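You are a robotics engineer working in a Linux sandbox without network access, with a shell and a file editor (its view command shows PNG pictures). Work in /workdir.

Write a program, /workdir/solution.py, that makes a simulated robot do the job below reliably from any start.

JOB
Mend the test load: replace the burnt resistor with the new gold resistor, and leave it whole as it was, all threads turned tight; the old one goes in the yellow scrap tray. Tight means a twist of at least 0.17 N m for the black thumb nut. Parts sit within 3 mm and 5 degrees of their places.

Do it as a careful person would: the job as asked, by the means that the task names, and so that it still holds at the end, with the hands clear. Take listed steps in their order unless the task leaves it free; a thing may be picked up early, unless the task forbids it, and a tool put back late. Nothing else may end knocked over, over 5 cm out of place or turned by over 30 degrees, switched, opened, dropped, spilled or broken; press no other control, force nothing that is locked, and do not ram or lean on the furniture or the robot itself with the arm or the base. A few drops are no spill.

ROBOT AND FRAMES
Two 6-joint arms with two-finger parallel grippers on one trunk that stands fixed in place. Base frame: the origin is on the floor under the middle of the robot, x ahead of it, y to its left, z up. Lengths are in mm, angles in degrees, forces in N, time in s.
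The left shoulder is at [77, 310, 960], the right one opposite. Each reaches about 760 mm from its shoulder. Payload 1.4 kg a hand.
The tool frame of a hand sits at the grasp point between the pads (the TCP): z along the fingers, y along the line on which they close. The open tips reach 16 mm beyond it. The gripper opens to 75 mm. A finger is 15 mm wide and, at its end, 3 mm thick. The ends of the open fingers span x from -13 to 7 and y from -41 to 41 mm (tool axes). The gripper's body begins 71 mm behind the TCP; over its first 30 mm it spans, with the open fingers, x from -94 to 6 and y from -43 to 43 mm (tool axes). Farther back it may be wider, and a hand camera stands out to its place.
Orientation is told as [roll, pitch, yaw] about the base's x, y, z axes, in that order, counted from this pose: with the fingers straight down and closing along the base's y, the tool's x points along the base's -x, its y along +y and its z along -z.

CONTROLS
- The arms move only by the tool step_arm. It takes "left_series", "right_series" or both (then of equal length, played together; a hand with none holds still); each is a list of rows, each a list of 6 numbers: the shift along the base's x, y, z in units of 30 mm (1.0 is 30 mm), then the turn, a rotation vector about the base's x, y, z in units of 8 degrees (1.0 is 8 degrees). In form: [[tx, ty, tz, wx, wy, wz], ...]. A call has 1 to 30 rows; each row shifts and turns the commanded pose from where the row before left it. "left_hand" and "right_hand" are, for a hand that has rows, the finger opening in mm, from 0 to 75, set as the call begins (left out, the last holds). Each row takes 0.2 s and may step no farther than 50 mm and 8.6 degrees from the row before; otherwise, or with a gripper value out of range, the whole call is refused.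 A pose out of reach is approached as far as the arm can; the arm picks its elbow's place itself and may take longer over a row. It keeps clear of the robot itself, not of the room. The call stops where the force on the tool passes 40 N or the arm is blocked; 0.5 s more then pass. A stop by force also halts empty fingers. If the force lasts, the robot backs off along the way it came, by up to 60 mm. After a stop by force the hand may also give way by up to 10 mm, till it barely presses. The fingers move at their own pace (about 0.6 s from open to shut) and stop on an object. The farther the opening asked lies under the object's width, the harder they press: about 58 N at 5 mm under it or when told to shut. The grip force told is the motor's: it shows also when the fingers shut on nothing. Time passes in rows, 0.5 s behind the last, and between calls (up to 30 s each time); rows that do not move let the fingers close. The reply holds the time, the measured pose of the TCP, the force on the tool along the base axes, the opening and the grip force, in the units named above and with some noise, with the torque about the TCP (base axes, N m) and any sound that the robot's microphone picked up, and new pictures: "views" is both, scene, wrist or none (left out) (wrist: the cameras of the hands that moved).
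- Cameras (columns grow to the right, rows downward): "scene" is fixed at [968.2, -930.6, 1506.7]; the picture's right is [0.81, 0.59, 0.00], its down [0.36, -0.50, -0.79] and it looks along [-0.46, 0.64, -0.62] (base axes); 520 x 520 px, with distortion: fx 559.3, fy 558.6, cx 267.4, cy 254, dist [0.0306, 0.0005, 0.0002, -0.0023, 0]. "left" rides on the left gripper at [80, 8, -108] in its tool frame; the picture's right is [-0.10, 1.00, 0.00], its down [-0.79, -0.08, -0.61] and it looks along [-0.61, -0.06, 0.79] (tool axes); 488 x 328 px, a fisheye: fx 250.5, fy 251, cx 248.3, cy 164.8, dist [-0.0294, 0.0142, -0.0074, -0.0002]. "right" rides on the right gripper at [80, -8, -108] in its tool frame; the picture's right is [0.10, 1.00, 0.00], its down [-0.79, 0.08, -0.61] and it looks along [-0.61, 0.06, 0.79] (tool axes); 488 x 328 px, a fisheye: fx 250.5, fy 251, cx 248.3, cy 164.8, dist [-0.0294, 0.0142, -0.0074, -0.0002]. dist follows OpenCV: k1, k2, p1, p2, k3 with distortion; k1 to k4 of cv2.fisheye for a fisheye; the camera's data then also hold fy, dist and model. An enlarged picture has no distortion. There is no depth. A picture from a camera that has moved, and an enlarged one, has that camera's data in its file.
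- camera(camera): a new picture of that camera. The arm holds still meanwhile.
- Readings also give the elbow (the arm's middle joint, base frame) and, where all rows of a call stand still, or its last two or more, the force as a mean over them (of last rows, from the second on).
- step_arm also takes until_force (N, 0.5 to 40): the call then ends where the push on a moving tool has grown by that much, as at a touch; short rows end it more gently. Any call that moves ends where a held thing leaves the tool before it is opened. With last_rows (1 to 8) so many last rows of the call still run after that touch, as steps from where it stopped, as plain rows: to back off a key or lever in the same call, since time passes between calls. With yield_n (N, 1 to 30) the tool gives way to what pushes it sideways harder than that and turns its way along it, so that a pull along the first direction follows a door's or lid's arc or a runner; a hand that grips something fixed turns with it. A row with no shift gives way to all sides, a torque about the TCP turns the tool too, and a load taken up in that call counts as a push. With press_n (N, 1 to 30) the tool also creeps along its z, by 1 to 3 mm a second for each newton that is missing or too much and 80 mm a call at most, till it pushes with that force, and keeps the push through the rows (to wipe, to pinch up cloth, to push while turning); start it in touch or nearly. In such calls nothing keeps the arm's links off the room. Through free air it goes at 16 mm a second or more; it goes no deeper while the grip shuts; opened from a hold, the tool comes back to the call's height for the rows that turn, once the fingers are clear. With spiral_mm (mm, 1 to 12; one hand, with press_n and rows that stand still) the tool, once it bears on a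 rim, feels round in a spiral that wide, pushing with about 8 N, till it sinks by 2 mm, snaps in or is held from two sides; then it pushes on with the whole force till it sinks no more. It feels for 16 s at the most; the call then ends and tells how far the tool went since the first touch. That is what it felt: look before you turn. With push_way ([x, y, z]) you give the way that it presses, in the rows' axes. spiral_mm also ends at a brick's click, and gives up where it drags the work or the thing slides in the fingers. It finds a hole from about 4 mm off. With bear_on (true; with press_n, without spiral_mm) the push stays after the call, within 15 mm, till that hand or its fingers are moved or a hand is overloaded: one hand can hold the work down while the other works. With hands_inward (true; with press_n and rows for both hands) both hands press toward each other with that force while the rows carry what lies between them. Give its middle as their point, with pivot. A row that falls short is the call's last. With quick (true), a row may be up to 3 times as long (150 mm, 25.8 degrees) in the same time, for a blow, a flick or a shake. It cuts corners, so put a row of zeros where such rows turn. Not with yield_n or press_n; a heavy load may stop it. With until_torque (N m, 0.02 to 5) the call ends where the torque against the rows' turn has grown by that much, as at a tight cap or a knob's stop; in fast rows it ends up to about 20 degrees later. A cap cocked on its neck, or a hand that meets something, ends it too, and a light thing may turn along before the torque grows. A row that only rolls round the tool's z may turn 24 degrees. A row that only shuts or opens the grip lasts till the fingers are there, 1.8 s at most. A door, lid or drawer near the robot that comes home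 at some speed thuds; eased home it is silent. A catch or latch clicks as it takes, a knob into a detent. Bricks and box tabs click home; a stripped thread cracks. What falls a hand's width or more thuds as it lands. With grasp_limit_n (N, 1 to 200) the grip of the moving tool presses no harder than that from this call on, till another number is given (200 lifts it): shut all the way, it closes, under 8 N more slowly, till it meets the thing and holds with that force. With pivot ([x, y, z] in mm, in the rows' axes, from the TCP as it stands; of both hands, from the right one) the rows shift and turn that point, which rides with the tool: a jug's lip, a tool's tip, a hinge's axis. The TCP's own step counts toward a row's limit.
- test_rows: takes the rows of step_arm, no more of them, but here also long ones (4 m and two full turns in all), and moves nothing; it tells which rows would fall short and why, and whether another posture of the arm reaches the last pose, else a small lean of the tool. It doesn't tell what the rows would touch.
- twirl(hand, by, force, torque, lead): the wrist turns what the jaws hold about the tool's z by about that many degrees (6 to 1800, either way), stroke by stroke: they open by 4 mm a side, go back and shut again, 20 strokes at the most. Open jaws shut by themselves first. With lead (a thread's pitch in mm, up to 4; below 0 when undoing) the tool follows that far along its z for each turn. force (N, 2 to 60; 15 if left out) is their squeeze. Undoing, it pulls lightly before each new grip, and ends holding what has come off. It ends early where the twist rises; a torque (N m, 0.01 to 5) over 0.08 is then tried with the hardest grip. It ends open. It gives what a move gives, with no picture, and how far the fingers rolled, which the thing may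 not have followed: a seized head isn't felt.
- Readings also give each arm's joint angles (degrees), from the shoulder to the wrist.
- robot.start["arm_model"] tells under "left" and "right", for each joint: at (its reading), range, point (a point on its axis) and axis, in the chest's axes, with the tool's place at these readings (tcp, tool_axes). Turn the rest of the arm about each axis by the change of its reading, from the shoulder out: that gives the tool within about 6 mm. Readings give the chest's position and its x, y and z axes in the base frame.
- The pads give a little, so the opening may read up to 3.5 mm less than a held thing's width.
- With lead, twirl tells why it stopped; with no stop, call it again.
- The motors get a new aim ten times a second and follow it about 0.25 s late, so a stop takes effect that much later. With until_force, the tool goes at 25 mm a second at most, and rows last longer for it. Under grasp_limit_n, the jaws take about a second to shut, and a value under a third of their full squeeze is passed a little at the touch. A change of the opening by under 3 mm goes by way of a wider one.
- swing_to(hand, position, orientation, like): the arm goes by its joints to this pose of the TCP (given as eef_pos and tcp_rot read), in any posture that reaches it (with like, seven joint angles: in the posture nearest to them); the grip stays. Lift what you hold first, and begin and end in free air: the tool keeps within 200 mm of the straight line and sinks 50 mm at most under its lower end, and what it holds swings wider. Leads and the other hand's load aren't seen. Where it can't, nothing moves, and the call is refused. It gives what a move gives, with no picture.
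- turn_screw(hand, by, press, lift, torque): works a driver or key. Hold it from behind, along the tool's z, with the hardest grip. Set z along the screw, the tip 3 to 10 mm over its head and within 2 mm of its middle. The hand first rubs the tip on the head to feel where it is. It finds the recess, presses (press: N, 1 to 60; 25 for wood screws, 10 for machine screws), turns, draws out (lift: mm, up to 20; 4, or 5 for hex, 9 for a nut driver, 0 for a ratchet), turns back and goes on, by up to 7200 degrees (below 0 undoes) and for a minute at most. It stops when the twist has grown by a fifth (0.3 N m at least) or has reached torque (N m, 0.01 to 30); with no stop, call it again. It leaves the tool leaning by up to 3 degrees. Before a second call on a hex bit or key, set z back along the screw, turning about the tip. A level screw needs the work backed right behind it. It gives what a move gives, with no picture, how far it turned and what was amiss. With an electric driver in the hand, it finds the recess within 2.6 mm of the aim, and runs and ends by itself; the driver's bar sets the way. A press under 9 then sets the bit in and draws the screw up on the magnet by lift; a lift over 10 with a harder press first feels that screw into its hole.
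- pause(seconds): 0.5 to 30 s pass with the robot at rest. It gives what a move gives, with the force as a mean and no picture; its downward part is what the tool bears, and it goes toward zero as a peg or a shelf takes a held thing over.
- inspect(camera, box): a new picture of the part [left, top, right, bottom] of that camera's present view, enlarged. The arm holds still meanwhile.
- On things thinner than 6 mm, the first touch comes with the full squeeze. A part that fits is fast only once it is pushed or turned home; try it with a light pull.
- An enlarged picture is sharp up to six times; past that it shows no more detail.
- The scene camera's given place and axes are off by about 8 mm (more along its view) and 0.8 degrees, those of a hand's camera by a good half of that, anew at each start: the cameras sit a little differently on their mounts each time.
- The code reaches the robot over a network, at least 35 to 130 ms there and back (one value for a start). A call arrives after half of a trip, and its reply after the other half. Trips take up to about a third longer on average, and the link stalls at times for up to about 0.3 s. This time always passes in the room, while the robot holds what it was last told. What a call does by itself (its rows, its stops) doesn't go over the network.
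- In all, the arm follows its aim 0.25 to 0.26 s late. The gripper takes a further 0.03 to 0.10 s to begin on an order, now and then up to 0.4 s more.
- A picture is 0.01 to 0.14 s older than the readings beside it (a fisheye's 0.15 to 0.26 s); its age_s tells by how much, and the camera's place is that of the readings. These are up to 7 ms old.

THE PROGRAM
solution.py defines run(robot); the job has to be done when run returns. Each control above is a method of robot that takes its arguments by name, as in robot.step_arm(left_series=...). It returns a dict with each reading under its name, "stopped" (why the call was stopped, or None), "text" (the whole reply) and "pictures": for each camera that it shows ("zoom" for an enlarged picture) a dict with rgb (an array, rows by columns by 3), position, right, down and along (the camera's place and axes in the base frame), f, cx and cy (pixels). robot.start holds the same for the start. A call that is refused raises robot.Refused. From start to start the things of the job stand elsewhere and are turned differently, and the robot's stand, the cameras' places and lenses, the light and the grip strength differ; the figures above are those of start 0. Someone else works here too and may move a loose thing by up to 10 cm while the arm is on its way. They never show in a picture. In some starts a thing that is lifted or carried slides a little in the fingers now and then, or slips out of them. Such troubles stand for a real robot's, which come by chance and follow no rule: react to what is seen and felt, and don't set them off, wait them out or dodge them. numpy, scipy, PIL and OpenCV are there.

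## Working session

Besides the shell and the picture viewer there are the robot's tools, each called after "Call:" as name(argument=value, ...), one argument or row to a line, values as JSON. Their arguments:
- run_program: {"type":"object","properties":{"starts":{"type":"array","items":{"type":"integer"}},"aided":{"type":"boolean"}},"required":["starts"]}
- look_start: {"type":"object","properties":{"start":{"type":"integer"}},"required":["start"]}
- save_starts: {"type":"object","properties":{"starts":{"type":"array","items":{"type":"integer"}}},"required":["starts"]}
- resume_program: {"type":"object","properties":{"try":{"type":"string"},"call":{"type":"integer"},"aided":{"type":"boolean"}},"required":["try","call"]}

Start 0 reads:
clock: 0.0
left_eef_pos: [272.4, 445.9, 1026.9]
left_tcp_rot: [0.6, -0.1, 0.3]
left_wrist_force: [0.8, 0.3, -0.6]
left_moment: [0.06, 0.02, 0.0]
left_width: 75.0
left_grip_force: 0.0
left_joint angles: [-29.4, 5.5, 0.0, 88.1, 86.0, 90.5, -29.0]
left_elbow: [97.9, 324.6, 1221.7]
right_eef_pos: [249.0, -114.5, 1027.8]
right_tcp_rot: [0.0, -0.2, 0.3]
right_wrist_force: [0.0, -0.3, 0.2]
right_moment: [0.0, 0.01, 0.0]
right_width: 74.9
right_grip_force: 0.0
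right_joint angles: [38.7, 6.4, 0.0, 86.8, 86.6, 90.2, 38.4]
right_elbow: [100.7, -268.6, 1220.6]
chest position: [-0.0, 0.1, 959.9]
chest axes: [[1.0, -0.0002, 0.0], [0.0002, 1.0, 0.0], [0.0, 0.0, 1.0]]
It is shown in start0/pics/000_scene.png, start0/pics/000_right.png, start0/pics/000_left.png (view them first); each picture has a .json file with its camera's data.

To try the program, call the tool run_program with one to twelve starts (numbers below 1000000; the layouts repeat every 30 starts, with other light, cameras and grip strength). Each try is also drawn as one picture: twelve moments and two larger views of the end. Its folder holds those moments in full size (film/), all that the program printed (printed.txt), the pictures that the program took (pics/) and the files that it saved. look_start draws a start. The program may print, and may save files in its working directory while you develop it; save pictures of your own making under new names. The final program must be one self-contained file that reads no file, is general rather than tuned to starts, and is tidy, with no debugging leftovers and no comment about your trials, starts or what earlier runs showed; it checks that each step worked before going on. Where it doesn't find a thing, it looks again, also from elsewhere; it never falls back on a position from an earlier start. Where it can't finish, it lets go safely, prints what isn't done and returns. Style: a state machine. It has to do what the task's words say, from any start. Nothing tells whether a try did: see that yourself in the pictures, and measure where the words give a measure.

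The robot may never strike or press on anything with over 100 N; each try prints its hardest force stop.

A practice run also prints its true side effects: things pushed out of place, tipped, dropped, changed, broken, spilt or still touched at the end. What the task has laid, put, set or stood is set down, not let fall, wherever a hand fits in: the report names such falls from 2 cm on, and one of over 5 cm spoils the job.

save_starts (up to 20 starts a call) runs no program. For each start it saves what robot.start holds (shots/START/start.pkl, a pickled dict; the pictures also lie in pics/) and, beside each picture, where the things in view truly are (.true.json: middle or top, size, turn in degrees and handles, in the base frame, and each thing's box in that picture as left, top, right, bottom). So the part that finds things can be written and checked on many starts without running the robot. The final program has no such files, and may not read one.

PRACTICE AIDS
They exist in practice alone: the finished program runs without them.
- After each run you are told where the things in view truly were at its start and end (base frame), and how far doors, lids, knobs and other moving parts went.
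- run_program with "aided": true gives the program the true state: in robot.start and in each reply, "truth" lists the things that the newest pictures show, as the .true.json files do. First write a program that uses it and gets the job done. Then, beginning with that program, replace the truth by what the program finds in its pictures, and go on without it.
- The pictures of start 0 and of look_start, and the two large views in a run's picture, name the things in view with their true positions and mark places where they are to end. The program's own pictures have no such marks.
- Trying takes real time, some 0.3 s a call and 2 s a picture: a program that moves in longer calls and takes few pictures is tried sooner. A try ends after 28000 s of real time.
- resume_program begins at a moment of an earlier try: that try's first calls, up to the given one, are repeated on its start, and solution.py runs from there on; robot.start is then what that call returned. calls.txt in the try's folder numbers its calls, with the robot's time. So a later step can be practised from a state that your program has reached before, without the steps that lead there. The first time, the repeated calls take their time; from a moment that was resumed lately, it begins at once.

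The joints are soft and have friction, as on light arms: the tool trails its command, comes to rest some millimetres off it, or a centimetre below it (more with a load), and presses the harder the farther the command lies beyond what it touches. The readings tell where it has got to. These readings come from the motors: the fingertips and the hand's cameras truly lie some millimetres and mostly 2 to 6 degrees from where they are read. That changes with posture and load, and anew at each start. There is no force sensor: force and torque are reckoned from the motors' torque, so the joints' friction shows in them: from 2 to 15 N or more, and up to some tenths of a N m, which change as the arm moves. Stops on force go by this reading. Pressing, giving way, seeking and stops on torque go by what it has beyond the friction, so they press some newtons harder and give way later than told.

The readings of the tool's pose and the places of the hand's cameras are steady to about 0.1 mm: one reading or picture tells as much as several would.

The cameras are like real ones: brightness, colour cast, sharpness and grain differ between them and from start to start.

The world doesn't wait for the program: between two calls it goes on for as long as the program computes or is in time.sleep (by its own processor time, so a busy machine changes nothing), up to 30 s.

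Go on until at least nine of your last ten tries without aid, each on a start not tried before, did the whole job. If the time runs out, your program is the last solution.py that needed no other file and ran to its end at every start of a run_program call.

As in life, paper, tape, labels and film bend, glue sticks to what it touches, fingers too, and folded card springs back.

```bash
cd /workdir; ls -laR . | head -50; cat start0/pics/*.json; nproc; free -g; python3 -V
```

```text
.:
total 16
drwxr-xr-x  4 agent agent 4096 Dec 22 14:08 .
drwxr-xr-x 22 root  root  4096 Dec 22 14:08 ..
drwxr-xr-x  2 agent agent 4096 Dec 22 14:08 pics
drwxr-xr-x  3 agent agent 4096 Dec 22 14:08 start0

./pics:
total 8
drwxr-xr-x 2 agent agent 4096 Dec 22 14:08 .
drwxr-xr-x 4 agent agent 4096 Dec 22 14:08 ..

./start0:
total 12
drwxr-xr-x 3 agent agent 4096 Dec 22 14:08 .
drwxr-xr-x 4 agent agent 4096 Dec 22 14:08 ..
drwxr-xr-x 2 agent agent 4096 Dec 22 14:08 pics

./start0/pics:
total 844
drwxr-xr-x 2 agent agent   4096 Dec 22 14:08 .
drwxr-xr-x 3 agent agent   4096 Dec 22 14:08 ..
-rw-r--r-- 1 agent agent    274 Jan  1  1970 000_left.json
-rw-r--r-- 1 agent agent 223842 Jan  1  1970 000_left.png
-rw-r--r-- 1 agent agent    272 Jan  1  1970 000_right.json
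-rw-r--r-- 1 agent agent 227281 Jan  1  1970 000_right.png
-rw-r--r-- 1 agent agent    272 Jan  1  1970 000_scene.json
-rw-r--r-- 1 agent agent 388521 Jan  1  1970 000_scene.png
{"position": [192.1, 451.7, 1135.3], "right": [0.0912, 0.9957, 0.0127], "down": [0.7859, -0.0798, 0.613], "along": [0.6115, -0.0458, -0.7899], "f": 250.5, "cx": 248.3, "cy": 164.8, "fy": 251.0, "dist": [-0.0294, 0.0142, -0.0074, -0.0002], "model": "fisheye", "age_s": 0.189}{"position": [169.4, -122.6, 1134.5], "right": [-0.103, 0.9946, 0.0005], "down": [0.7836, 0.0809, 0.616], "along": [0.6126, 0.0639, -0.7878], "f": 250.5, "cx": 248.3, "cy": 164.8, "fy": 251.0, "dist": [-0.0294, 0.0142, -0.0074, -0.0002], "model": "fisheye", "age_s": 0.25}{"position": [968.2, -930.6, 1506.7], "right": [0.81, 0.5865, 0.0], "down": [0.3619, -0.4998, -0.7869], "along": [-0.4615, 0.6374, -0.6171], "f": 559.3, "cx": 267.4, "cy": 254.0, "fy": 558.6, "dist": [0.0306, 0.0005, 0.0002, -0.0023, 0], "model": "radial", "age_s": 0.044}2
               total        used        free      shared  buff/cache   available
Mem:               3           0           3           0           0           3
Swap:              0           0           0
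Python 3.13.15
```

View /workdir/start0/pics/000_scene.png

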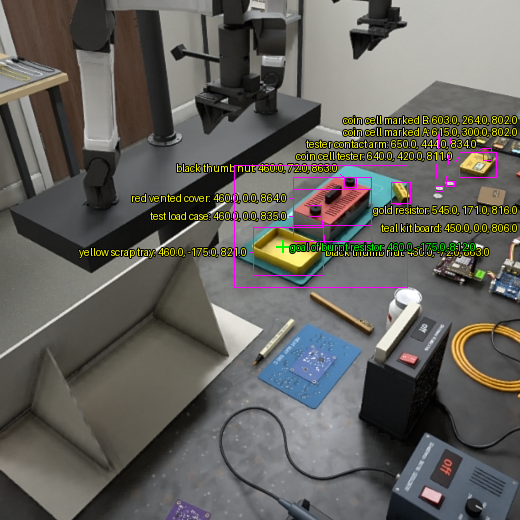

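View /workdir/start0/pics/000_right.png

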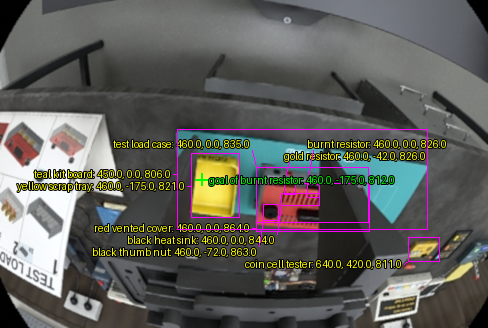

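View /workdir/start0/pics/000_left.png

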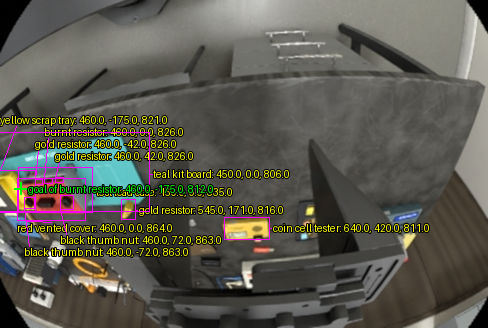

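Call:
save_starts(
  starts=[0,1,2,3,4,5,6,7,8,9,10,11,12,13,14,15,16,17,18,19],
)

```text
shots/0: start.pkl, pics/000_scene.true.json, pics/000_right.true.json, pics/000_left.true.json
shots/1: start.pkl, pics/000_scene.true.json, pics/000_right.true.json, pics/000_left.true.json
shots/2: start.pkl, pics/000_scene.true.json, pics/000_right.true.json, pics/000_left.true.json
shots/3: start.pkl, pics/000_scene.true.json, pics/000_right.true.json, pics/000_left.true.json
shots/4: start.pkl, pics/000_scene.true.json, pics/000_right.true.json, pics/000_left.true.json
shots/5: start.pkl, pics/000_scene.true.json, pics/000_right.true.json, pics/000_left.true.json
shots/6: start.pkl, pics/000_scene.true.json, pics/000_right.true.json, pics/000_left.true.json
shots/7: start.pkl, pics/000_scene.true.json, pics/000_right.true.json, pics/000_left.true.json
shots/8: start.pkl, pics/000_scene.true.json, pics/000_right.true.json, pics/000_left.true.json
shots/9: start.pkl, pics/000_scene.true.json, pics/000_right.true.json, pics/000_left.true.json
shots/10: start.pkl, pics/000_scene.true.json, pics/000_right.true.json, pics/000_left.true.json
shots/11: start.pkl, pics/000_scene.true.json, pics/000_right.true.json, pics/000_left.true.json
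shots/12: start.pkl, pics/000_scene.true.json, pics/000_right.true.json, pics/000_left.true.json
shots/13: start.pkl, pics/000_scene.true.json, pics/000_right.true.json, pics/000_left.true.json
shots/14: start.pkl, pics/000_scene.true.json, pics/000_right.true.json, pics/000_left.true.json
shots/15: start.pkl, pics/000_scene.true.json, pics/000_right.true.json, pics/000_left.true.json
shots/16: start.pkl, pics/000_scene.true.json, pics/000_right.true.json, pics/000_left.true.json
shots/17: start.pkl, pics/000_scene.true.json, pics/000_right.true.json, pics/000_left.true.json
shots/18: start.pkl, pics/000_scene.true.json, pics/000_right.true.json, pics/000_left.true.json
shots/19: start.pkl, pics/000_scene.true.json, pics/000_right.true.json, pics/000_left.true.json
```

```bash
cd /workdir; ls -R shots/0; cat shots/0/pics/000_right.true.json; echo; cat shots/0/pics/000_scene.true.json; python3 -c "
import pickle
d=pickle.load(open('shots/0/start.pkl','rb'))
for k,v in d.items():
    if k=='pictures':
        for c,p in v.items(): print(c,{a:(b if a!='rgb' else b.shape) for a,b in p.items()})
    else: print(k,repr(v))
"; pip list 2>/dev/null
```

```text
shots/0:
pics
start.pkl

shots/0/pics:
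000_left.json
000_left.png
000_left.true.json
000_right.json
000_right.png
000_right.true.json
000_scene.json
000_scene.png
000_scene.true.json
{"time_s": 0.0, "things": [{"name": "black heat sink", "centre": [460.0, 0.0, 844.0], "size": [160.0, 36.0, 16.0], "yaw": -90.0, "tilt": 0, "foot_top_z": [836.0, 852.0], "box": [281, 193, 319, 205]}, {"name": "red vented cover", "centre": [460.0, 0.0, 864.0], "size": [176.0, 92.0, 24.0], "yaw": -90.0, "tilt": 0, "foot_top_z": [852.0, 876.0], "box": [256, 183, 369, 231]}, {"name": "gold resistor", "centre": [460.0, 42.0, 826.0], "size": [18.0, 56.0, 20.0], "yaw": -90.0, "tilt": 0, "foot_top_z": [816.0, 836.0]}, {"name": "gold resistor", "centre": [545.0, 171.0, 816.0], "size": [18.0, 56.0, 20.0], "yaw": -128.0, "tilt": 14, "foot_top_z": [800.0, 832.0]}, {"name": "gold resistor", "centre": [460.0, -42.0, 826.0], "size": [18.0, 56.0, 20.0], "yaw": -90.0, "tilt": 0, "foot_top_z": [816.0, 836.0], "box": [284, 182, 295, 194]}, {"name": "black thumb nut", "centre": [460.0, 72.0, 863.0], "size": [25.0, 25.0, 15.0], "yaw": -90.0, "tilt": 0, "foot_top_z": [855.0, 870.0]}, {"name": "black thumb nut", "centre": [460.0, -72.0, 863.0], "size": [25.0, 25.0, 15.0], "yaw": -90.0, "tilt": 0, "foot_top_z": [855.0, 870.0], "box": [263, 204, 278, 220]}, {"name": "burnt resistor", "centre": [460.0, 0.0, 826.0], "size": [18.0, 56.0, 20.0], "yaw": -90.0, "tilt": 0, "foot_top_z": [816.0, 836.0], "box": [307, 184, 319, 197]}, {"name": "scrap tray", "top": [460.0, -175.0, 812.0], "size": [84.0, 114.0], "yaw": -90.0}, {"name": "yellow scrap tray", "centre": [460.0, -175.0, 821.0], "size": [90.0, 120.0, 26.0], "yaw": -90.0, "tilt": 0, "foot_top_z": [808.0, 834.0], "box": [191, 153, 239, 217]}, {"name": "test load case", "centre": [460.0, 0.0, 835.0], "size":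 [176.0, 92.0, 55.0], "yaw": -90.0, "tilt": 0, "foot_top_z": [808.0, 863.0], "box": [256, 167, 368, 222]}, {"name": "teal kit board", "centre": [450.0, 0.0, 806.0], "size": [470.0, 170.0, 13.0], "yaw": -90.0, "tilt": 0, "foot_top_z": [800.0, 813.0], "box": [177, 129, 427, 229]}, {"name": "tester contact arm", "centre": [650.0, 444.0, 834.0], "handles": [[646.0, 444.0, 840.0]], "moves": "turns", "axis": [0.0, -1.0, 0.0], "pivot": [662.0, 444.0, 822.0], "now": -40.0, "shut_open": [-40.0, 0.0]}, {"name": "coin cell tester", "centre": [640.0, 420.0, 811.0], "size": [96.0, 62.0, 23.0], "yaw": -90.0, "tilt": 0, "foot_top_z": [800.0, 823.0], "box": [408, 237, 439, 261]}, {"name": "coin cell marked A", "centre": [615.0, 300.0, 802.0], "size": [20.0, 20.0, 3.0], "yaw": 30.0, "tilt": 0, "foot_top_z": [800.0, 803.0]}, {"name": "coin cell marked B", "centre": [603.0, 264.0, 802.0], "size": [20.0, 20.0, 3.0], "yaw": 30.0, "tilt": 0, "foot_top_z": [800.0, 803.0]}]}
{"time_s": 0.0, "things": [{"name": "black heat sink", "centre": [460.0, 0.0, 844.0], "size": [160.0, 36.0, 16.0], "yaw": -90.0, "tilt": 0, "foot_top_z": [836.0, 852.0]}, {"name": "red vented cover", "centre": [460.0, 0.0, 864.0], "size": [176.0, 92.0, 24.0], "yaw": -90.0, "tilt": 0, "foot_top_z": [852.0, 876.0], "box": [293, 177, 371, 225]}, {"name": "gold resistor", "centre": [460.0, 42.0, 826.0], "size": [18.0, 56.0, 20.0], "yaw": -90.0, "tilt": 0, "foot_top_z": [816.0, 836.0]}, {"name": "gold resistor", "centre": [545.0, 171.0, 816.0], "size": [18.0, 56.0, 20.0], "yaw": -128.0, "tilt": 14, "foot_top_z": [800.0, 832.0], "box": [391, 182, 410, 203]}, {"name": "gold resistor", "centre": [460.0, -42.0, 826.0], "size": [18.0, 56.0, 20.0], "yaw": -90.0, "tilt": 0, "foot_top_z": [816.0, 836.0]}, {"name": "black thumb nut", "centre":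 [460.0, 72.0, 863.0], "size": [25.0, 25.0, 15.0], "yaw": -90.0, "tilt": 0, "foot_top_z": [855.0, 870.0], "box": [344, 177, 356, 187]}, {"name": "black thumb nut", "centre": [460.0, -72.0, 863.0], "size": [25.0, 25.0, 15.0], "yaw": -90.0, "tilt": 0, "foot_top_z": [855.0, 870.0], "box": [309, 205, 321, 216]}, {"name": "burnt resistor", "centre": [460.0, 0.0, 826.0], "size": [18.0, 56.0, 20.0], "yaw": -90.0, "tilt": 0, "foot_top_z": [816.0, 836.0]}, {"name": "scrap tray", "top": [460.0, -175.0, 812.0], "size": [84.0, 114.0], "yaw": -90.0}, {"name": "yellow scrap tray", "centre": [460.0, -175.0, 821.0], "size": [90.0, 120.0, 26.0], "yaw": -90.0, "tilt": 0, "foot_top_z": [808.0, 834.0], "box": [253, 227, 323, 275]}, {"name": "test load case", "centre": [460.0, 0.0, 835.0], "size": [176.0, 92.0, 55.0], "yaw": -90.0, "tilt": 0, "foot_top_z": [808.0, 863.0], "box": [293, 189, 371, 241]}, {"name": "teal kit board", "centre": [450.0, 0.0, 806.0], "size": [470.0, 170.0, 13.0], "yaw": -90.0, "tilt": 0, "foot_top_z": [800.0, 813.0], "box": [234, 165, 407, 287]}, {"name": "tester contact arm", "centre": [650.0, 444.0, 834.0], "handles": [[646.0, 444.0, 840.0]], "moves": "turns", "axis": [0.0, -1.0, 0.0], "pivot": [662.0, 444.0, 822.0], "now": -40.0, "shut_open": [-40.0, 0.0], "box": [483, 148, 491, 160]}, {"name": "coin cell tester", "centre": [640.0, 420.0, 811.0], "size": [96.0, 62.0, 23.0], "yaw": -90.0, "tilt": 0, "foot_top_z": [800.0, 823.0], "box": [459, 152, 496, 177]}, {"name": "coin cell marked A", "centre": [615.0, 300.0, 802.0], "size": [20.0, 20.0, 3.0], "yaw": 30.0, "tilt": 0, "foot_top_z": [800.0, 803.0], "box": [446, 181, 454, 186]}, {"name": "coin cell marked B", "centre": [603.0, 264.0, 802.0], "size": [20.0, 20.0, 3.0], "yaw": 30.0, "tilt": 0, "foot_top_z": [800.0,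 803.0], "box": [435, 186, 443, 191]}]}stopped None
text 'clock: 0.0\nleft_eef_pos: [272.4, 445.9, 1026.9]\nleft_tcp_rot: [0.6, -0.1, 0.3]\nleft_wrist_force: [0.8, 0.3, -0.6]\nleft_moment: [0.06, 0.02, 0.0]\nleft_width: 75.0\nleft_grip_force: 0.0\nleft_joint angles: [-29.4, 5.5, 0.0, 88.1, 86.0, 90.5, -29.0]\nleft_elbow: [97.9, 324.6, 1221.7]\nright_eef_pos: [249.0, -114.5, 1027.8]\nright_tcp_rot: [0.0, -0.2, 0.3]\nright_wrist_force: [0.0, -0.3, 0.2]\nright_moment: [0.0, 0.01, 0.0]\nright_width: 74.9\nright_grip_force: 0.0\nright_joint angles: [38.7, 6.4, 0.0, 86.8, 86.6, 90.2, 38.4]\nright_elbow: [100.7, -268.6, 1220.6]\nchest position: [-0.0, 0.1, 959.9]\nchest axes: [[1.0, -0.0002, 0.0], [0.0002, 1.0, 0.0], [0.0, 0.0, 1.0]]'
clock 0.0
left_eef_pos [272.4, 445.9, 1026.9]
left_tcp_rot [0.6, -0.1, 0.3]
left_wrist_force [0.8, 0.3, -0.6]
left_moment [0.06, 0.02, 0.0]
left_width 75.0
left_grip_force 0.0
left_joint angles [-29.4, 5.5, 0.0, 88.1, 86.0, 90.5, -29.0]
left_elbow [97.9, 324.6, 1221.7]
right_eef_pos [249.0, -114.5, 1027.8]
right_tcp_rot [0.0, -0.2, 0.3]
right_wrist_force [0.0, -0.3, 0.2]
right_moment [0.0, 0.01, 0.0]
right_width 74.9
right_grip_force 0.0
right_joint angles [38.7, 6.4, 0.0, 86.8, 86.6, 90.2, 38.4]
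right_elbow [100.7, -268.6, 1220.6]
chest position [-0.0, 0.1, 959.9]
chest axes [[1.0, -0.0002, 0.0], [0.0002, 1.0, 0.0], [0.0, 0.0, 1.0]]
scene {'position': array([ 968.2, -930.6, 1506.7]), 'right': array([0.81  , 0.5865, 0.    ]), 'down': array([ 0.3619, -0.4998, -0.7869]), 'along': array([-0.4615,  0.6374, -0.6171]), 'f': 559.3, 'cx': 267.4, 'cy': 254.0, 'fy': 558.6, 'dist': array([ 0.0306,  0.0005,  0.0002, -0.0023,  0.    ]), 'model': 'radial', 'age_s': 0.044, 'rgb': (520, 520, 3)}
right {'position': array([ 169.4, -122.6, 1134.5]), 'right': array([-1.030e-01,  9.946e-01,  5.000e-04]), 'down': array([0.7836, 0.0809, 0.616 ]), 'along': array([ 0.6126,  0.0639, -0.7878]), 'f': 250.5, 'cx': 248.3, 'cy': 164.8, 'fy': 251.0, 'dist': array([-0.0294,  0.0142, -0.0074, -0.0002]), 'model': 'fisheye', 'age_s': 0.25, 'rgb': (328, 488, 3)}
left {'position': array([ 192.1,  451.7, 1135.3]), 'right': array([0.0912, 0.9957, 0.0127]), 'down': array([ 0.7859, -0.0798,  0.613 ]), 'along': array([ 0.6115, -0.0458, -0.7899]), 'f': 250.5, 'cx': 248.3, 'cy': 164.8, 'fy': 251.0, 'dist': array([-0.0294,  0.0142, -0.0074, -0.0002]), 'model': 'fisheye', 'age_s': 0.189, 'rgb': (328, 488, 3)}
arm_model {'left': {'at': [-29.38, 5.46, 0.0, 88.13, 86.01, 90.52, -29.03], 'range': [[-148.0, 173.0], [-88.0, 118.0], [0.0, 0.0], [2.0, 175.0], [-88.0, 88.0], [2.0, 178.0], [-118.0, 118.0]], 'point': [[60.0, 300.0, -40.9], [77.4, 309.8, 0.0], [77.4, 309.8, 0.0], [99.3, 322.1, 262.8], [315.7, 443.9, 307.3], [350.5, 463.6, 233.6], [316.2, 444.6, 198.0]], 'axis': [[0.0, 0.0, -1.0], [-0.4906, 0.8714, 0.0], [0.0, 0.0, 0.0], [-0.4906, 0.8714, 0.0], [-0.4906, 0.8714, 0.0], [0.8713, 0.4906, 0.0068], [-0.0015, -0.0112, 0.9999]], 'slides': [False, False, False, False, False, False, False], 'tcp': [272.4, 445.8, 67.0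], 'tool_axes': [[-1.0, -0.0062, -0.0016], [-0.0062, 0.9999, 0.0112], [0.0015, 0.0112, -0.9999]]}, 'right': {'at': [38.65, 6.39, 0.0, 86.85, 86.6, 90.16, 38.35], 'range': [[-148.0, 173.0], [-88.0, 118.0], [0.0, 0.0], [2.0, 175.0], [-88.0, 88.0], [2.0, 178.0], [-118.0, 118.0]], 'point': [[60.0, -300.0, -40.9], [75.6, -287.5, 0.0], [75.6, -287.5, 0.0], [98.6, -269.1, 262.4], [292.2, -114.2, 308.4], [323.3, -89.4, 234.5], [292.6, -114.1, 199.1]], 'axis': [[0.0, 0.0, 1.0], [-0.6246, 0.7809, 0.0], [0.0, 0.0, 0.0], [-0.6246, 0.7809, 0.0], [-0.6246, 0.7809, 0.0], [-0.7809, -0.6246, -0.0028], [0.0039, -0.0004, -1.0]], 'slides': [False, False, False, False, False, False, False], 'tcp': [249.1, -114.4, 67.9], 'tool_axes': [[-1.0, -0.0052, -0.0039], [-0.0052, 1.0, -0.0004], [0.0039, -0.0004, -1.0]]}}
```

```bash
cd /workdir; python3 -c "
import json,pickle
for s in range(20):
    d=json.load(open(f'shots/{s}/pics/000_scene.true.json'))
    st=pickle.load(open(f'shots/{s}/start.pkl','rb'))
    print('---',s, st['left_eef_pos'], st['right_eef_pos'], st['chest position'], st['pictures']['scene']['position'])
    for t in d['things']:
        if any(k in t['name'] for k in ['resistor','nut','case','yellow','board','sink']):
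            print('   ',t['name'],t.get('centre'),t.get('size'),t.get('yaw'),t.get('tilt'))
" | head -150; python3 -c "import cv2,scipy,numpy; print(cv2.__version__,scipy.__version__,numpy.__version__)"; python3 -c "import matplotlib; print(matplotlib.__version__)"; python3 -c "import torch"; python3 -c "import sklearn"; which gcc g++ cc
```

```text
--- 0 [272.4, 445.9, 1026.9] [249.0, -114.5, 1027.8] [-0.0, 0.1, 959.9] [ 968.2 -930.6 1506.7]
    black heat sink [460.0, 0.0, 844.0] [160.0, 36.0, 16.0] -90.0 0
    gold resistor [460.0, 42.0, 826.0] [18.0, 56.0, 20.0] -90.0 0
    gold resistor [545.0, 171.0, 816.0] [18.0, 56.0, 20.0] -128.0 14
    gold resistor [460.0, -42.0, 826.0] [18.0, 56.0, 20.0] -90.0 0
    black thumb nut [460.0, 72.0, 863.0] [25.0, 25.0, 15.0] -90.0 0
    black thumb nut [460.0, -72.0, 863.0] [25.0, 25.0, 15.0] -90.0 0
    burnt resistor [460.0, 0.0, 826.0] [18.0, 56.0, 20.0] -90.0 0
    yellow scrap tray [460.0, -175.0, 821.0] [90.0, 120.0, 26.0] -90.0 0
    test load case [460.0, 0.0, 835.0] [176.0, 92.0, 55.0] -90.0 0
    teal kit board [450.0, 0.0, 806.0] [470.0, 170.0, 13.0] -90.0 0
--- 1 [307.9, 301.3, 1027.3] [281.3, -179.1, 1028.2] [0.0, 0.0, 959.9] [ -560.5 -1126.5  1383.5]
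    black heat sink [410.0, -50.0, 844.0] [160.0, 36.0, 16.0] -90.0 0
    gold resistor [410.0, -8.0, 826.0] [18.0, 56.0, 20.0] -90.0 0
    gold resistor [495.0, 137.0, 815.0] [18.0, 56.0, 20.0] -34.0 16
    gold resistor [410.0, -92.0, 826.0] [18.0, 56.0, 20.0] -90.0 0
    black thumb nut [410.0, 22.0, 863.0] [25.0, 25.0, 15.0] -90.0 0
    black thumb nut [410.0, -122.0, 863.0] [25.0, 25.0, 15.0] -90.0 0
    burnt resistor [410.0, -50.0, 826.0] [18.0, 56.0, 20.0] -90.0 0
    yellow scrap tray [410.0, -225.0, 821.0] [90.0, 120.0, 26.0] -90.0 0
    test load case [410.0, -50.0, 835.0] [176.0, 92.0, 55.0] -90.0 0
    teal kit board [400.0, -50.0, 806.0] [470.0, 170.0, 13.0] -90.0 0
--- 2 [273.7, 443.2, 1025.4] [251.3, -105.2, 1028.5] [-0.0, 0.1, 960.0] [ 925.8 -896.6 1562.5]
    black heat sink [410.0, 0.0, 844.0] [160.0, 36.0, 16.0] -90.0 0
    gold resistor [410.0, 42.0, 826.0] [18.0, 56.0, 20.0] -90.0 0
    gold resistor [365.0, 167.0, 818.0] [18.0, 56.0, 20.0] 99.0 0
    gold resistor [410.0, -42.0, 826.0] [18.0, 56.0, 20.0] -90.0 0
    black thumb nut [410.0, 72.0, 863.0] [25.0, 25.0, 15.0] -90.0 0
    black thumb nut [410.0, -72.0, 863.0] [25.0, 25.0, 15.0] -90.0 0
    yellow scrap tray [410.0, -175.0, 821.0] [90.0, 120.0, 26.0] -90.0 0
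    test load case [410.0, 0.0, 835.0] [176.0, 92.0, 55.0] -90.0 0
    teal kit board [400.0, 0.0, 806.0] [470.0, 170.0, 13.0] -90.0 0
--- 3 [289.5, 164.0, 1028.7] [257.2, -94.1, 1028.2] [0.0, 0.1, 960.1] [ 856.2 -931.7 1333.3]
    black heat sink [410.0, 100.0, 844.0] [160.0, 36.0, 16.0] -90.0 0
    gold resistor [410.0, 142.0, 826.0] [18.0, 56.0, 20.0] -90.0 0
    gold resistor [323.0, 258.0, 818.0] [18.0, 56.0, 20.0] 82.0 0
    gold resistor [410.0, 58.0, 826.0] [18.0, 56.0, 20.0] -90.0 0
    black thumb nut [410.0, 172.0, 863.0] [25.0, 25.0, 15.0] -90.0 0
    black thumb nut [410.0, 28.0, 863.0] [25.0, 25.0, 15.0] -90.0 0
    burnt resistor [410.0, 100.0, 826.0] [18.0, 56.0, 20.0] -90.0 0
    test load case [410.0, 100.0, 835.0] [176.0, 92.0, 55.0] -90.0 0
    teal kit board [400.0, 100.0, 806.0] [470.0, 170.0, 13.0] -90.0 0
    yellow scrap tray [410.0, -75.0, 821.0] [90.0, 120.0, 26.0] -90.0 0
--- 4 [279.8, 181.0, 1028.2] [307.4, -301.0, 884.3] [-0.2, 0.0, 960.1] [  31.2    8.  1486.5]
    black heat sink [510.0, 150.0, 844.0] [160.0, 36.0, 16.0] -90.0 0
    gold resistor [510.0, 192.0, 826.0] [18.0, 56.0, 20.0] -90.0 0
    gold resistor [430.0, 177.0, 818.0] [18.0, 56.0, 20.0] 30.0 0
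    gold resistor [510.0, 108.0, 826.0] [18.0, 56.0, 20.0] -90.0 0
    black thumb nut [510.0, 222.0, 863.0] [25.0, 25.0, 15.0] -90.0 0
    black thumb nut [510.0, 78.0, 863.0] [25.0, 25.0, 15.0] -90.0 0
    burnt resistor [510.0, 150.0, 826.0] [18.0, 56.0, 20.0] -90.0 0
    test load case [510.0, 150.0, 835.0] [176.0, 92.0, 55.0] -90.0 0
    teal kit board [500.0, 150.0, 806.0] [470.0, 170.0, 13.0] -90.0 0
    yellow scrap tray [510.0, -25.0, 821.0] [90.0, 120.0, 26.0] -90.0 0
    blue repair board [705.0, -235.0, 804.0] [70.0, 50.0, 3.0] -90.0 0
--- 5 [294.5, 157.6, 1028.3] [308.6, -299.5, 884.2] [-0.0, -0.0, 960.0] [ -61.6 -886.1 1214. ]
    black heat sink [510.0, 100.0, 844.0] [160.0, 36.0, 16.0] -90.0 0
    gold resistor [510.0, 142.0, 826.0] [18.0, 56.0, 20.0] -90.0 0
    gold resistor [407.0, 98.0, 816.0] [18.0, 56.0, 20.0] 136.0 15
    gold resistor [510.0, 58.0, 826.0] [18.0, 56.0, 20.0] -90.0 0
    black thumb nut [510.0, 172.0, 863.0] [25.0, 25.0, 15.0] -90.0 0
    black thumb nut [510.0, 28.0, 863.0] [25.0, 25.0, 15.0] -90.0 0
    burnt resistor [510.0, 100.0, 826.0] [18.0, 56.0, 20.0] -90.0 0
    test load case [510.0, 100.0, 835.0] [176.0, 92.0, 55.0] -90.0 0
    teal kit board [500.0, 100.0, 806.0] [470.0, 170.0, 13.0] -90.0 0
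    yellow scrap tray [510.0, -75.0, 821.0] [90.0, 120.0, 26.0] -90.0 0
    blue repair board [705.0, -285.0, 804.0] [70.0, 50.0, 3.0] -90.0 0
--- 6 [318.2, 233.6, 1028.4] [308.0, -299.1, 884.2] [0.1, 0.1, 960.1] [ 839.2 -970.1 1212.9]
    black heat sink [460.0, 150.0, 844.0] [160.0, 36.0, 16.0] -90.0 0
    gold resistor [460.0, 192.0, 826.0] [18.0, 56.0, 20.0] -90.0 0
    gold resistor [508.0, 359.0, 818.0] [18.0, 56.0, 20.0] -86.0 0
    gold resistor [460.0, 108.0, 826.0] [18.0, 56.0, 20.0] -90.0 0
    black thumb nut [460.0, 222.0, 863.0] [25.0, 25.0, 15.0] -90.0 0
    black thumb nut [460.0, 78.0, 863.0] [25.0, 25.0, 15.0] -90.0 0
    burnt resistor [460.0, 150.0, 826.0] [18.0, 56.0, 20.0] -90.0 0
    test load case [460.0, 150.0, 835.0] [176.0, 92.0, 55.0] -90.0 0
    teal kit board [450.0, 150.0, 806.0] [470.0, 170.0, 13.0] -90.0 0
    yellow scrap tray [460.0, -25.0, 821.0] [90.0, 120.0, 26.0] -90.0 0
    blue repair board [655.0, -235.0, 804.0] [70.0, 50.0, 3.0] -90.0 0
--- 7 [307.6, 299.2, 1026.8] [253.8, -105.3, 1028.0] [-0.1, 0.2, 959.9] [  907.5 -1041.4  1240.1]
    black heat sink [410.0, 0.0, 844.0] [160.0, 36.0, 16.0] -90.0 0
    gold resistor [410.0, 42.0, 826.0] [18.0, 56.0, 20.0] -90.0 0
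    gold resistor [354.0, 118.0, 818.0] [18.0, 56.0, 20.0] -108.0 0
    gold resistor [410.0, -42.0, 826.0] [18.0, 56.0, 20.0] -90.0 0
    black thumb nut [410.0, 72.0, 863.0] [25.0, 25.0, 15.0] -90.0 0
    black thumb nut [410.0, -72.0, 863.0] [25.0, 25.0, 15.0] -90.0 0
    burnt resistor [410.0, 0.0, 826.0] [18.0, 56.0, 20.0] -90.0 0
    test load case [410.0, 0.0, 835.0] [176.0, 92.0, 55.0] -90.0 0
    teal kit board [400.0, 0.0, 806.0] [470.0, 170.0, 13.0] -90.0 0
    yellow scrap tray [456.0, -155.0, 821.0] [90.0, 120.0, 26.0] 99.0 0
--- 8 [291.9, 266.3, 1028.0] [238.2, -464.7, 1034.9] [-0.0, -0.0, 960.0] [  23.7   19.7 1481. ]
    black heat sink [410.0, 150.0, 844.0] [160.0, 36.0, 16.0] -90.0 0
    gold resistor [292.0, 111.0, 809.0] [18.0, 56.0, 20.0] 177.0 90
    black thumb nut [410.0, 222.0, 863.0] [25.0, 25.0, 15.0] -90.0 0
    black thumb nut [410.0, 78.0, 863.0] [25.0, 25.0, 15.0] -90.0 0
    test load case [410.0, 150.0, 835.0] [176.0, 92.0, 55.0] -90.0 0
    teal kit board [400.0, 150.0, 806.0] [470.0, 170.0, 13.0] -90.0 0
    yellow scrap tray [410.0, -25.0, 821.0] [90.0, 120.0, 26.0] -90.0 0
--- 9 [308.4, 300.5, 1028.3] [281.5, -179.4, 1028.3] [0.0, 0.1, 960.1] [  927.3 -1097.2  1138.2]
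    black heat sink [460.0, 0.0, 844.0] [160.0, 36.0, 16.0] -90.0 0
    gold resistor [460.0, 42.0, 826.0] [18.0, 56.0, 20.0] -90.0 0
    gold resistor [505.0, 256.0, 814.0] [18.0, 56.0, 20.0] -130.0 11
    black thumb nut [460.0, 72.0, 863.0] [25.0, 25.0, 15.0] -90.0 0
    black thumb nut [460.0, -72.0, 863.0] [25.0, 25.0, 15.0] -90.0 0
    burnt resistor [460.0, 0.0, 826.0] [18.0, 56.0, 20.0] -90.0 0
    yellow scrap tray [460.0, -175.0, 821.0] [90.0, 120.0, 26.0] -90.0 0
    test load case [460.0, 0.0, 835.0] [176.0, 92.0, 55.0] -90.0 0
    teal kit board [450.0, 0.0, 806.0] [470.0, 170.0, 13.0] -90.0 0
--- 10 [282.3, 178.0, 1028.2] [497.8, -299.7, 874.9] [-0.2, -0.1, 960.1] [ 888.8 -664.4 1683.9]
    black heat sink [360.0, 100.0, 844.0] [160.0, 36.0, 16.0] -90.0 0
    gold resistor [360.0, 142.0, 826.0] [18.0, 56.0, 20.0] -90.0 0
    gold resistor [288.0, 320.0, 818.0] [18.0, 56.0, 20.0] -78.0 0
    black thumb nut [360.0, 172.0, 863.0] [25.0, 25.0, 15.0] -90.0 0
    black thumb nut [360.0, 28.0, 863.0] [25.0, 25.0, 15.0] -90.0 0
    burnt resistor [360.0, 100.0, 826.0] [18.0, 56.0, 20.0] -90.0 0
    blue repair board [555.0, -285.0, 804.0] [70.0, 50.0, 3.0] -90.0 0
--- 11 [308.3, 298.9, 1026.7] [248.1, -116.4, 1027.9] [-0.2, 0.1, 960.0] [  852.  -1045.3  1302.4]
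    black heat sink [410.0, 0.0, 844.0] [160.0, 36.0, 16.0] -90.0 0
    gold resistor [410.0, 42.0, 826.0] [18.0, 56.0, 20.0] -90.0 0
    gold resistor [476.0, 167.0, 818.0] [18.0, 56.0, 20.0] 16.0 0
    gold resistor [410.0, -42.0, 826.0] [18.0, 56.0, 20.0] -90.0 0
    black thumb nut [410.0, 72.0, 863.0] [25.0, 25.0, 15.0] -90.0 0
    black thumb nut [410.0, -72.0, 863.0] [25.0, 25.0, 15.0] -90.0 0
    burnt resistor [410.0, 0.0, 826.0] [18.0, 56.0, 20.0] -90.0 0
    yellow scrap tray [410.0, -175.0, 821.0] [90.0, 120.0, 26.0] -90.0 0
    test load case [410.0, 0.0, 835.0] [176.0, 92.0, 55.0] -90.0 0
    teal kit board [400.0, 0.0, 806.0] [470.0, 170.0, 13.0] -90.0 0
--- 12 [292.3, 163.9, 1028.1] [260.7, -80.3, 1027.7] [-0.2, 0.0, 959.8] [  779.6 -1032.2  1210.2]
    black heat sink [410.0, 100.0, 844.0] [160.0, 36.0, 16.0] -90.0 0
    gold resistor [410.0, 142.0, 826.0] [18.0, 56.0, 20.0] -90.0 0
    gold resistor [382.0, 269.0, 818.0] [18.0, 56.0, 20.0] -105.0 0
    black thumb nut [410.0, 172.0, 863.0] [25.0, 25.0, 15.0] -90.0 0
    black thumb nut [410.0, 28.0, 863.0] [25.0, 25.0, 15.0] -90.0 0
    burnt resistor [410.0, 100.0, 826.0] [18.0, 56.0, 20.0] -90.0 0
    test load case [410.0, 100.0, 835.0] [176.0, 92.0, 55.0] -90.0 0
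    teal kit board [400.0, 100.0, 806.0] [470.0, 170.0, 13.0] -90.0 0
    yellow scrap tray [410.0, -75.0, 821.0] [90.0, 120.0, 26.0] -90.0 0
--- 13 [292.4, 162.5, 1028.5] [259.8, -87.2, 1028.4] [0.1, 0.1, 960.2] [ -54.4 -932.8 1270.5]
    black heat sink [460.0, 50.0, 844.0] [160.0, 36.0, 16.0] -90.0 0
    gold resistor [460.0, 92.0, 826.0] [18.0, 56.0, 20.0] -90.0 0
    gold resistor [480.0, 242.0, 818.0] [18.0, 56.0, 20.0] -38.0 0
    gold resistor [460.0, 8.0, 826.0] [18.0, 56.0, 20.0] -90.0 0
    black thumb nut [460.0, 122.0, 863.0] [25.0, 25.0, 15.0] -90.0 0
    black thumb nut [460.0, -22.0, 863.0] [25.0, 25.0, 15.0] -90.0 0
    burnt resistor [460.0, 50.0, 826.0] [18.0, 56.0, 20.0] -90.0 0
    test load case [460.0, 50.0, 835.0] [176.0, 92.0, 55.0] -90.0 0
    teal kit board [450.0, 50.0, 806.0] [470.0, 170.0, 13.0] -90.0 0
    yellow scrap tray [469.0, -121.0, 821.0] [90.0, 120.0, 26.0] -112.0 0
--- 14 [286.2, 171.5, 1028.1] [497.0, -298.7, 886.1] [-0.1, 0.0, 960.0] [ 1.8200e+01 -1.0000e-01  1.4738e+03]
    black heat sink [360.0, 100.0, 844.0] [160.0, 36.0, 16.0] -90.0 0
4.12.0 1.16.1 2.3.5Traceback (most recent call last):
  File "<string>", line 1, in <module>
    import matplotlib; print(matplotlib.__version__)
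    ^^^^^^^^^^^^^^^^^
ModuleNotFoundError: No module named 'matplotlib'
Traceback (most recent call last):
  File "<string>", line 1, in <module>
    import torch
ModuleNotFoundError: No module named 'torch'
Traceback (most recent call last):
  File "<string>", line 1, in <module>
    import sklearn
ModuleNotFoundError: No module named 'sklearn'
which: no gcc in (/usr/local/sbin:/usr/local/bin:/usr/sbin:/usr/bin:/sbin:/bin)
which: no g++ in (/usr/local/sbin:/usr/local/bin:/usr/sbin:/usr/bin:/sbin:/bin)
which: no cc in (/usr/local/sbin:/usr/local/bin:/usr/sbin:/usr/bin:/sbin:/bin)
```

Call:
save_starts(
  starts=[20,21,22,23,24,25,26,27,28,29],
)

```text
shots/20: start.pkl, pics/000_scene.true.json, pics/000_right.true.json, pics/000_left.true.json
shots/21: start.pkl, pics/000_scene.true.json, pics/000_right.true.json, pics/000_left.true.json
shots/22: start.pkl, pics/000_scene.true.json, pics/000_right.true.json, pics/000_left.true.json
shots/23: start.pkl, pics/000_scene.true.json, pics/000_right.true.json, pics/000_left.true.json
shots/24: start.pkl, pics/000_scene.true.json, pics/000_right.true.json, pics/000_left.true.json
shots/25: start.pkl, pics/000_scene.true.json, pics/000_right.true.json, pics/000_left.true.json
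shots/26: start.pkl, pics/000_scene.true.json, pics/000_right.true.json, pics/000_left.true.json
shots/27: start.pkl, pics/000_scene.true.json, pics/000_right.true.json, pics/000_left.true.json
shots/28: start.pkl, pics/000_scene.true.json, pics/000_right.true.json, pics/000_left.true.json
shots/29: start.pkl, pics/000_scene.true.json, pics/000_right.true.json, pics/000_left.true.json
```

```bash
cd /workdir; cat > /workdir/tab.py <<'E'
import json,pickle,sys
import numpy as np
def truth(s):
    out={}
    for c in ['scene','left','right']:
        for t in json.load(open(f'shots/{s}/pics/000_{c}.true.json'))['things']:
            k=(t['name'],tuple(t.get('centre',t.get('top',[]))))
            out.setdefault(k,dict(t,seen=[]))
            if 'box' in t: out[k]['seen'].append(c)
    return list(out.values())
if __name__=='__main__':
  for s in range(30):
    T=truth(s)
    st=pickle.load(open(f'shots/{s}/start.pkl','rb'))
    cov=[t for t in T if t['name']=='red vented cover']
    c=np.array(cov[0]['centre']) if cov else None
    g=[t for t in T if t['name']=='gold resistor' and t['centre'][2]!=826]
    b=[t for t in T if t['name']=='burnt resistor']
    y=[t for t in T if t['name']=='yellow scrap tray']
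    print(s,'cov',c,cov[0]['yaw'],''.join(x[0] for x in cov[0]['seen']),'| new',[(t['centre'],t['yaw'],t['tilt'],''.join(x[0] for x in t['seen'])) for t in g],'| b',[t['centre'][1]-c[1] for t in b],'| tray',[(t['centre'][:2],t['yaw']) for t in y],'| L',np.round(st['left_eef_pos']),'R',np.round(st['right_eef_pos']),np.round(st['right_tcp_rot']),'cam',np.round(st['pictures']['scene']['position']))
E
python3 tab.py; python3 -c "
from tab import *
names={}
for s in range(30):
    for t in truth(s): names.setdefault(t['name'],[]).append(s)
for k,v in names.items(): print(k,sorted(set(v)))
"
```

```text
0 cov [460.   0. 864.] -90.0 slr | new [([545.0, 171.0, 816.0], -128.0, 14, 'sl')] | b [np.float64(0.0)] | tray [([460.0, -175.0], -90.0)] | L [ 272.  446. 1027.] R [ 249. -114. 1028.] [ 0. -0.  0.] cam [ 968. -931. 1507.]
1 cov [410. -50. 864.] -90.0 slr | new [([495.0, 137.0, 815.0], -34.0, 16, 'sr')] | b [np.float64(0.0)] | tray [([410.0, -225.0], -90.0)] | L [ 308.  301. 1027.] R [ 281. -179. 1028.] [0. 0. 0.] cam [ -560. -1126.  1384.]
2 cov [410.   0. 864.] -90.0 slr | new [([365.0, 167.0, 818.0], 99.0, 0, 'slr')] | b [] | tray [([410.0, -175.0], -90.0)] | L [ 274.  443. 1025.] R [ 251. -105. 1028.] [0. 0. 0.] cam [ 926. -897. 1562.]
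3 cov [410. 100. 864.] -90.0 slr | new [([323.0, 258.0, 818.0], 82.0, 0, 'slr')] | b [np.float64(0.0)] | tray [([410.0, -75.0], -90.0)] | L [ 290.  164. 1029.] R [ 257.  -94. 1028.] [-0. -0.  1.] cam [ 856. -932. 1333.]
4 cov [510. 150. 864.] -90.0 slr | new [([430.0, 177.0, 818.0], 30.0, 0, 'slr')] | b [np.float64(0.0)] | tray [([510.0, -25.0], -90.0)] | L [ 280.  181. 1028.] R [ 307. -301.  884.] [-0.  0.  0.] cam [  31.    8. 1486.]
5 cov [510. 100. 864.] -90.0 slr | new [([407.0, 98.0, 816.0], 136.0, 15, 'slr')] | b [np.float64(0.0)] | tray [([510.0, -75.0], -90.0)] | L [ 294.  158. 1028.] R [ 309. -300.  884.] [ 0. -0.  0.] cam [ -62. -886. 1214.]
6 cov [460. 150. 864.] -90.0 slr | new [([508.0, 359.0, 818.0], -86.0, 0, 'sr')] | b [np.float64(0.0)] | tray [([460.0, -25.0], -90.0)] | L [ 318.  234. 1028.] R [ 308. -299.  884.] [ 0. -0.  0.] cam [ 839. -970. 1213.]
7 cov [410.   0. 864.] -90.0 slr | new [([354.0, 118.0, 818.0], -108.0, 0, 'lr')] | b [np.float64(0.0)] | tray [([456.0, -155.0], 99.0)] | L [ 308.  299. 1027.] R [ 254. -105. 1028.] [-0. -0.  0.] cam [  908. -1041.  1240.]
8 cov [410. 150. 864.] -90.0 slr | new [([292.0, 111.0, 809.0], 177.0, 90, 'slr')] | b [] | tray [([410.0, -25.0], -90.0)] | L [ 292.  266. 1028.] R [ 238. -465. 1035.] [-1. -0. -0.] cam [  24.   20. 1481.]
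9 cov [460.   0. 864.] -90.0 slr | new [([505.0, 256.0, 814.0], -130.0, 11, 'slr')] | b [np.float64(0.0)] | tray [([460.0, -175.0], -90.0)] | L [ 308.  300. 1028.] R [ 282. -179. 1028.] [0. 0. 0.] cam [  927. -1097.  1138.]
10 cov [360. 100. 864.] -90.0 sl | new [([288.0, 320.0, 818.0], -78.0, 0, 'sl')] | b [np.float64(0.0)] | tray [] | L [ 282.  178. 1028.] R [ 498. -300.  875.] [-0. -0. -0.] cam [ 889. -664. 1684.]
11 cov [410.   0. 864.] -90.0 slr | new [([476.0, 167.0, 818.0], 16.0, 0, 'slr')] | b [np.float64(0.0)] | tray [([410.0, -175.0], -90.0)] | L [ 308.  299. 1027.] R [ 248. -116. 1028.] [-0. -0.  0.] cam [  852. -1045.  1302.]
12 cov [410. 100. 864.] -90.0 slr | new [([382.0, 269.0, 818.0], -105.0, 0, 'lr')] | b [np.float64(0.0)] | tray [([410.0, -75.0], -90.0)] | L [ 292.  164. 1028.] R [ 261.  -80. 1028.] [0. 0. 0.] cam [  780. -1032.  1210.]
13 cov [460.  50. 864.] -90.0 slr | new [([480.0, 242.0, 818.0], -38.0, 0, 'slr')] | b [np.float64(0.0)] | tray [([469.0, -121.0], -112.0)] | L [ 292.  162. 1028.] R [ 260.  -87. 1028.] [ 0. -0.  0.] cam [ -54. -933. 1270.]
14 cov [360. 100. 864.] -90.0 sl | new [([260.0, 123.0, 817.0], -94.0, 16, 'sl')] | b [np.float64(0.0)] | tray [] | L [ 286.  172. 1028.] R [ 497. -299.  886.] [0. 0. 0.] cam [  18.   -0. 1474.]
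15 cov [410.   0. 864.] -90.0 slr | new [([439.0, 143.0, 818.0], -179.0, 0, 'slr')] | b [] | tray [([410.0, -175.0], -90.0)] | L [ 251.  106. 1028.] R [ 289. -169. 1028.] [-0. -0.  0.] cam [ 905. -826. 1559.]
16 cov [510. 150. 864.] -90.0 slr | new [([604.0, 119.0, 815.0], -53.0, 11, 'slr')] | b [np.float64(0.0)] | tray [([510.0, -25.0], -90.0)] | L [ 286.  175. 1028.] R [ 309. -301.  884.] [-0. -0.  0.] cam [ 867. -961. 1166.]
17 cov [410.   0. 864.] -90.0 slr | new [([322.0, 103.0, 818.0], -145.0, 0, 'slr')] | b [] | tray [([410.0, -175.0], -90.0)] | L [ 263.   88. 1027.] R [ 304. -144. 1028.] [ 0. -1.  0.] cam [ 908. -731. 1661.]
18 cov [510. 100. 864.] -90.0 slr | new [([513.0, 357.0, 809.0], 142.0, 90, 'sr')] | b [np.float64(0.0)] | tray [([510.0, -75.0], -90.0)] | L [ 282.  180. 1028.] R [ 267.  -82. 1027.] [ 2. -2.  0.] cam [ 992. -839. 1444.]
19 cov [460.  50. 864.] -90.0 slr | new [([485.0, 264.0, 818.0], 19.0, 0, 'slr')] | b [np.float64(0.0)] | tray [([460.0, -125.0], -90.0)] | L [ 302.  145. 1028.] R [ 252. -108. 1028.] [ 0. -0.  0.] cam [ 954. -987. 1302.]
20 cov [510. 100. 864.] -90.0 slr | new [([417.0, 220.0, 818.0], 37.0, 0, 'slr')] | b [np.float64(0.0)] | tray [([510.0, -75.0], -90.0)] | L [ 278.  184. 1029.] R [ 309. -301.  884.] [-0. -0.  0.] cam [ 945. -550. 1683.]
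21 cov [360. 100. 864.] -90.0 sl | new [([314.0, 310.0, 818.0], -13.0, 0, 'sl')] | b [np.float64(0.0)] | tray [] | L [ 319.  233. 1028.] R [ 498. -300.  875.] [ 0. -0.  0.] cam [  20.   34. 1483.]
22 cov [410. 150. 864.] -90.0 slr | new [([433.0, 295.0, 818.0], 89.0, 0, 'sl')] | b [np.float64(0.0)] | tray [([410.0, -25.0], -90.0)] | L [ 273.  192. 1028.] R [ 238. -465. 1035.] [-1. -0. -0.] cam [ 922.  619. 1171.]
23 cov [410.   0. 864.] -90.0 slr | new [([310.0, 114.0, 817.0], 109.0, 15, 'slr')] | b [np.float64(0.0)] | tray [([410.0, -175.0], -90.0)] | L [ 260.   85. 1028.] R [ 252. -107. 1028.] [ 0. -0.  0.] cam [ 926. -772. 1637.]
24 cov [460.   0. 864.] -90.0 slr | new [([480.0, 297.0, 810.0], -91.0, 0, 'slr')] | b [np.float64(0.0)] | tray [([460.0, -175.0], -90.0)] | L [ 308.  299. 1027.] R [ 291. -164. 1028.] [ 0. -0.  0.] cam [  945. -1008.  1134.]
25 cov [510. 100. 864.] -90.0 slr | new [([410.0, 36.0, 817.0], 72.0, 15, 'slr')] | b [np.float64(0.0)] | tray [([510.0, -75.0], -90.0)] | L [ 279.  183. 1028.] R [ 309. -301.  884.] [-0. -0.  0.] cam [  872. -1002.  1168.]
26 cov [410. 100. 864.] -90.0 slr | new [([392.0, 315.0, 818.0], -113.0, 0, 'sl')] | b [] | tray [([410.0, -75.0], -90.0)] | L [ 285.  174. 1028.] R [ 390. -222.  884.] [-0. -0.  0.] cam [  781. -1004.  1290.]
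27 cov [460. 100. 864.] -90.0 slr | new [([427.0, 232.0, 818.0], 77.0, 0, 'lr')] | b [np.float64(0.0)] | tray [([460.0, -75.0], -90.0)] | L [ 292.  163. 1028.] R [ 260.  -86. 1028.] [ 0. -0.  0.] cam [ 1008. -1264.  1178.]
28 cov [460.  50. 864.] -90.0 slr | new [([373.0, -40.0, 818.0], 178.0, 0, 'slr')] | b [np.float64(0.0)] | tray [([460.0, -125.0], -90.0)] | L [ 298.  153. 1028.] R [ 309. -301.  884.] [-0. -0.  0.] cam [ 870. -705. 1640.]
29 cov [360. 150. 864.] -90.0 sl | new [([312.0, 284.0, 818.0], 74.0, 0, 'sl')] | b [np.float64(0.0)] | tray [] | L [ 310.  244. 1028.] R [ 498. -300.  885.] [ 0. -0.  0.] cam [  23.   20. 1480.]
black heat sink [0, 1, 2, 3, 4, 5, 6, 7, 8, 9, 10, 11, 12, 13, 14, 15, 16, 17, 18, 19, 20, 21, 22, 23, 24, 25, 26, 27, 28, 29]
red vented cover [0, 1, 2, 3, 4, 5, 6, 7, 8, 9, 10, 11, 12, 13, 14, 15, 16, 17, 18, 19, 20, 21, 22, 23, 24, 25, 26, 27, 28, 29]
gold resistor [0, 1, 2, 3, 4, 5, 6, 7, 8, 9, 10, 11, 12, 13, 14, 15, 16, 17, 18, 19, 20, 21, 22, 23, 24, 25, 26, 27, 28, 29]
black thumb nut [0, 1, 2, 3, 4, 5, 6, 7, 8, 9, 10, 11, 12, 13, 14, 15, 16, 17, 18, 19, 20, 21, 22, 23, 24, 25, 26, 27, 28, 29]
burnt resistor [0, 1, 3, 4, 5, 6, 7, 9, 10, 11, 12, 13, 14, 16, 18, 19, 20, 21, 22, 23, 24, 25, 27, 28, 29]
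scrap tray [0, 1, 2, 3, 4, 6, 7, 8, 9, 10, 11, 12, 13, 14, 15, 16, 17, 18, 19, 20, 21, 22, 23, 24, 25, 26, 27, 28, 29]
yellow scrap tray [0, 1, 2, 3, 4, 5, 6, 7, 8, 9, 11, 12, 13, 15, 16, 17, 18, 19, 20, 22, 23, 24, 25, 26, 27, 28]
test load case [0, 1, 2, 3, 4, 5, 6, 7, 8, 9, 11, 12, 13, 15, 16, 17, 18, 19, 20, 22, 23, 24, 25, 26, 27, 28]
teal kit board [0, 1, 2, 3, 4, 5, 6, 7, 8, 9, 11, 12, 13, 15, 16, 17, 18, 19, 20, 22, 23, 24, 25, 26, 27, 28]
tester contact arm [0, 2, 9]
coin cell tester [0, 1, 2, 7, 9, 11]
coin cell marked A [0, 1, 2, 7, 9, 11, 12, 13, 15, 17, 19, 24]
coin cell marked B [0, 1, 2, 3, 7, 9, 11, 12, 13, 15, 17, 19, 22, 23, 24]
coin cell marked C [1, 2, 3, 7, 9, 11, 12, 13, 15, 17, 19, 22, 23, 24]
flux pen [3, 4, 5, 6, 8, 10, 12, 14, 15, 16, 17, 19, 20, 21, 22, 23, 25, 26, 27, 28, 29]
flux brush [3, 10, 12, 14, 15, 17, 21, 23, 26, 27, 28, 29]
test load leaflet [4, 5, 6, 8, 13, 14, 15, 16, 20, 22, 24, 25, 26, 27, 28, 29]
blue heat mat [4, 5, 6, 10, 14, 16, 17, 20, 21, 25, 26, 28, 29]
blue repair board [4, 5, 6, 10, 14, 16, 20, 21, 25, 26, 29]
clogged fume filter [10, 14, 21, 26, 29]
soldering iron cord [10, 14, 21, 29]
fume fan [10, 14, 21]
alcohol dispenser [10, 14, 17, 26]
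```

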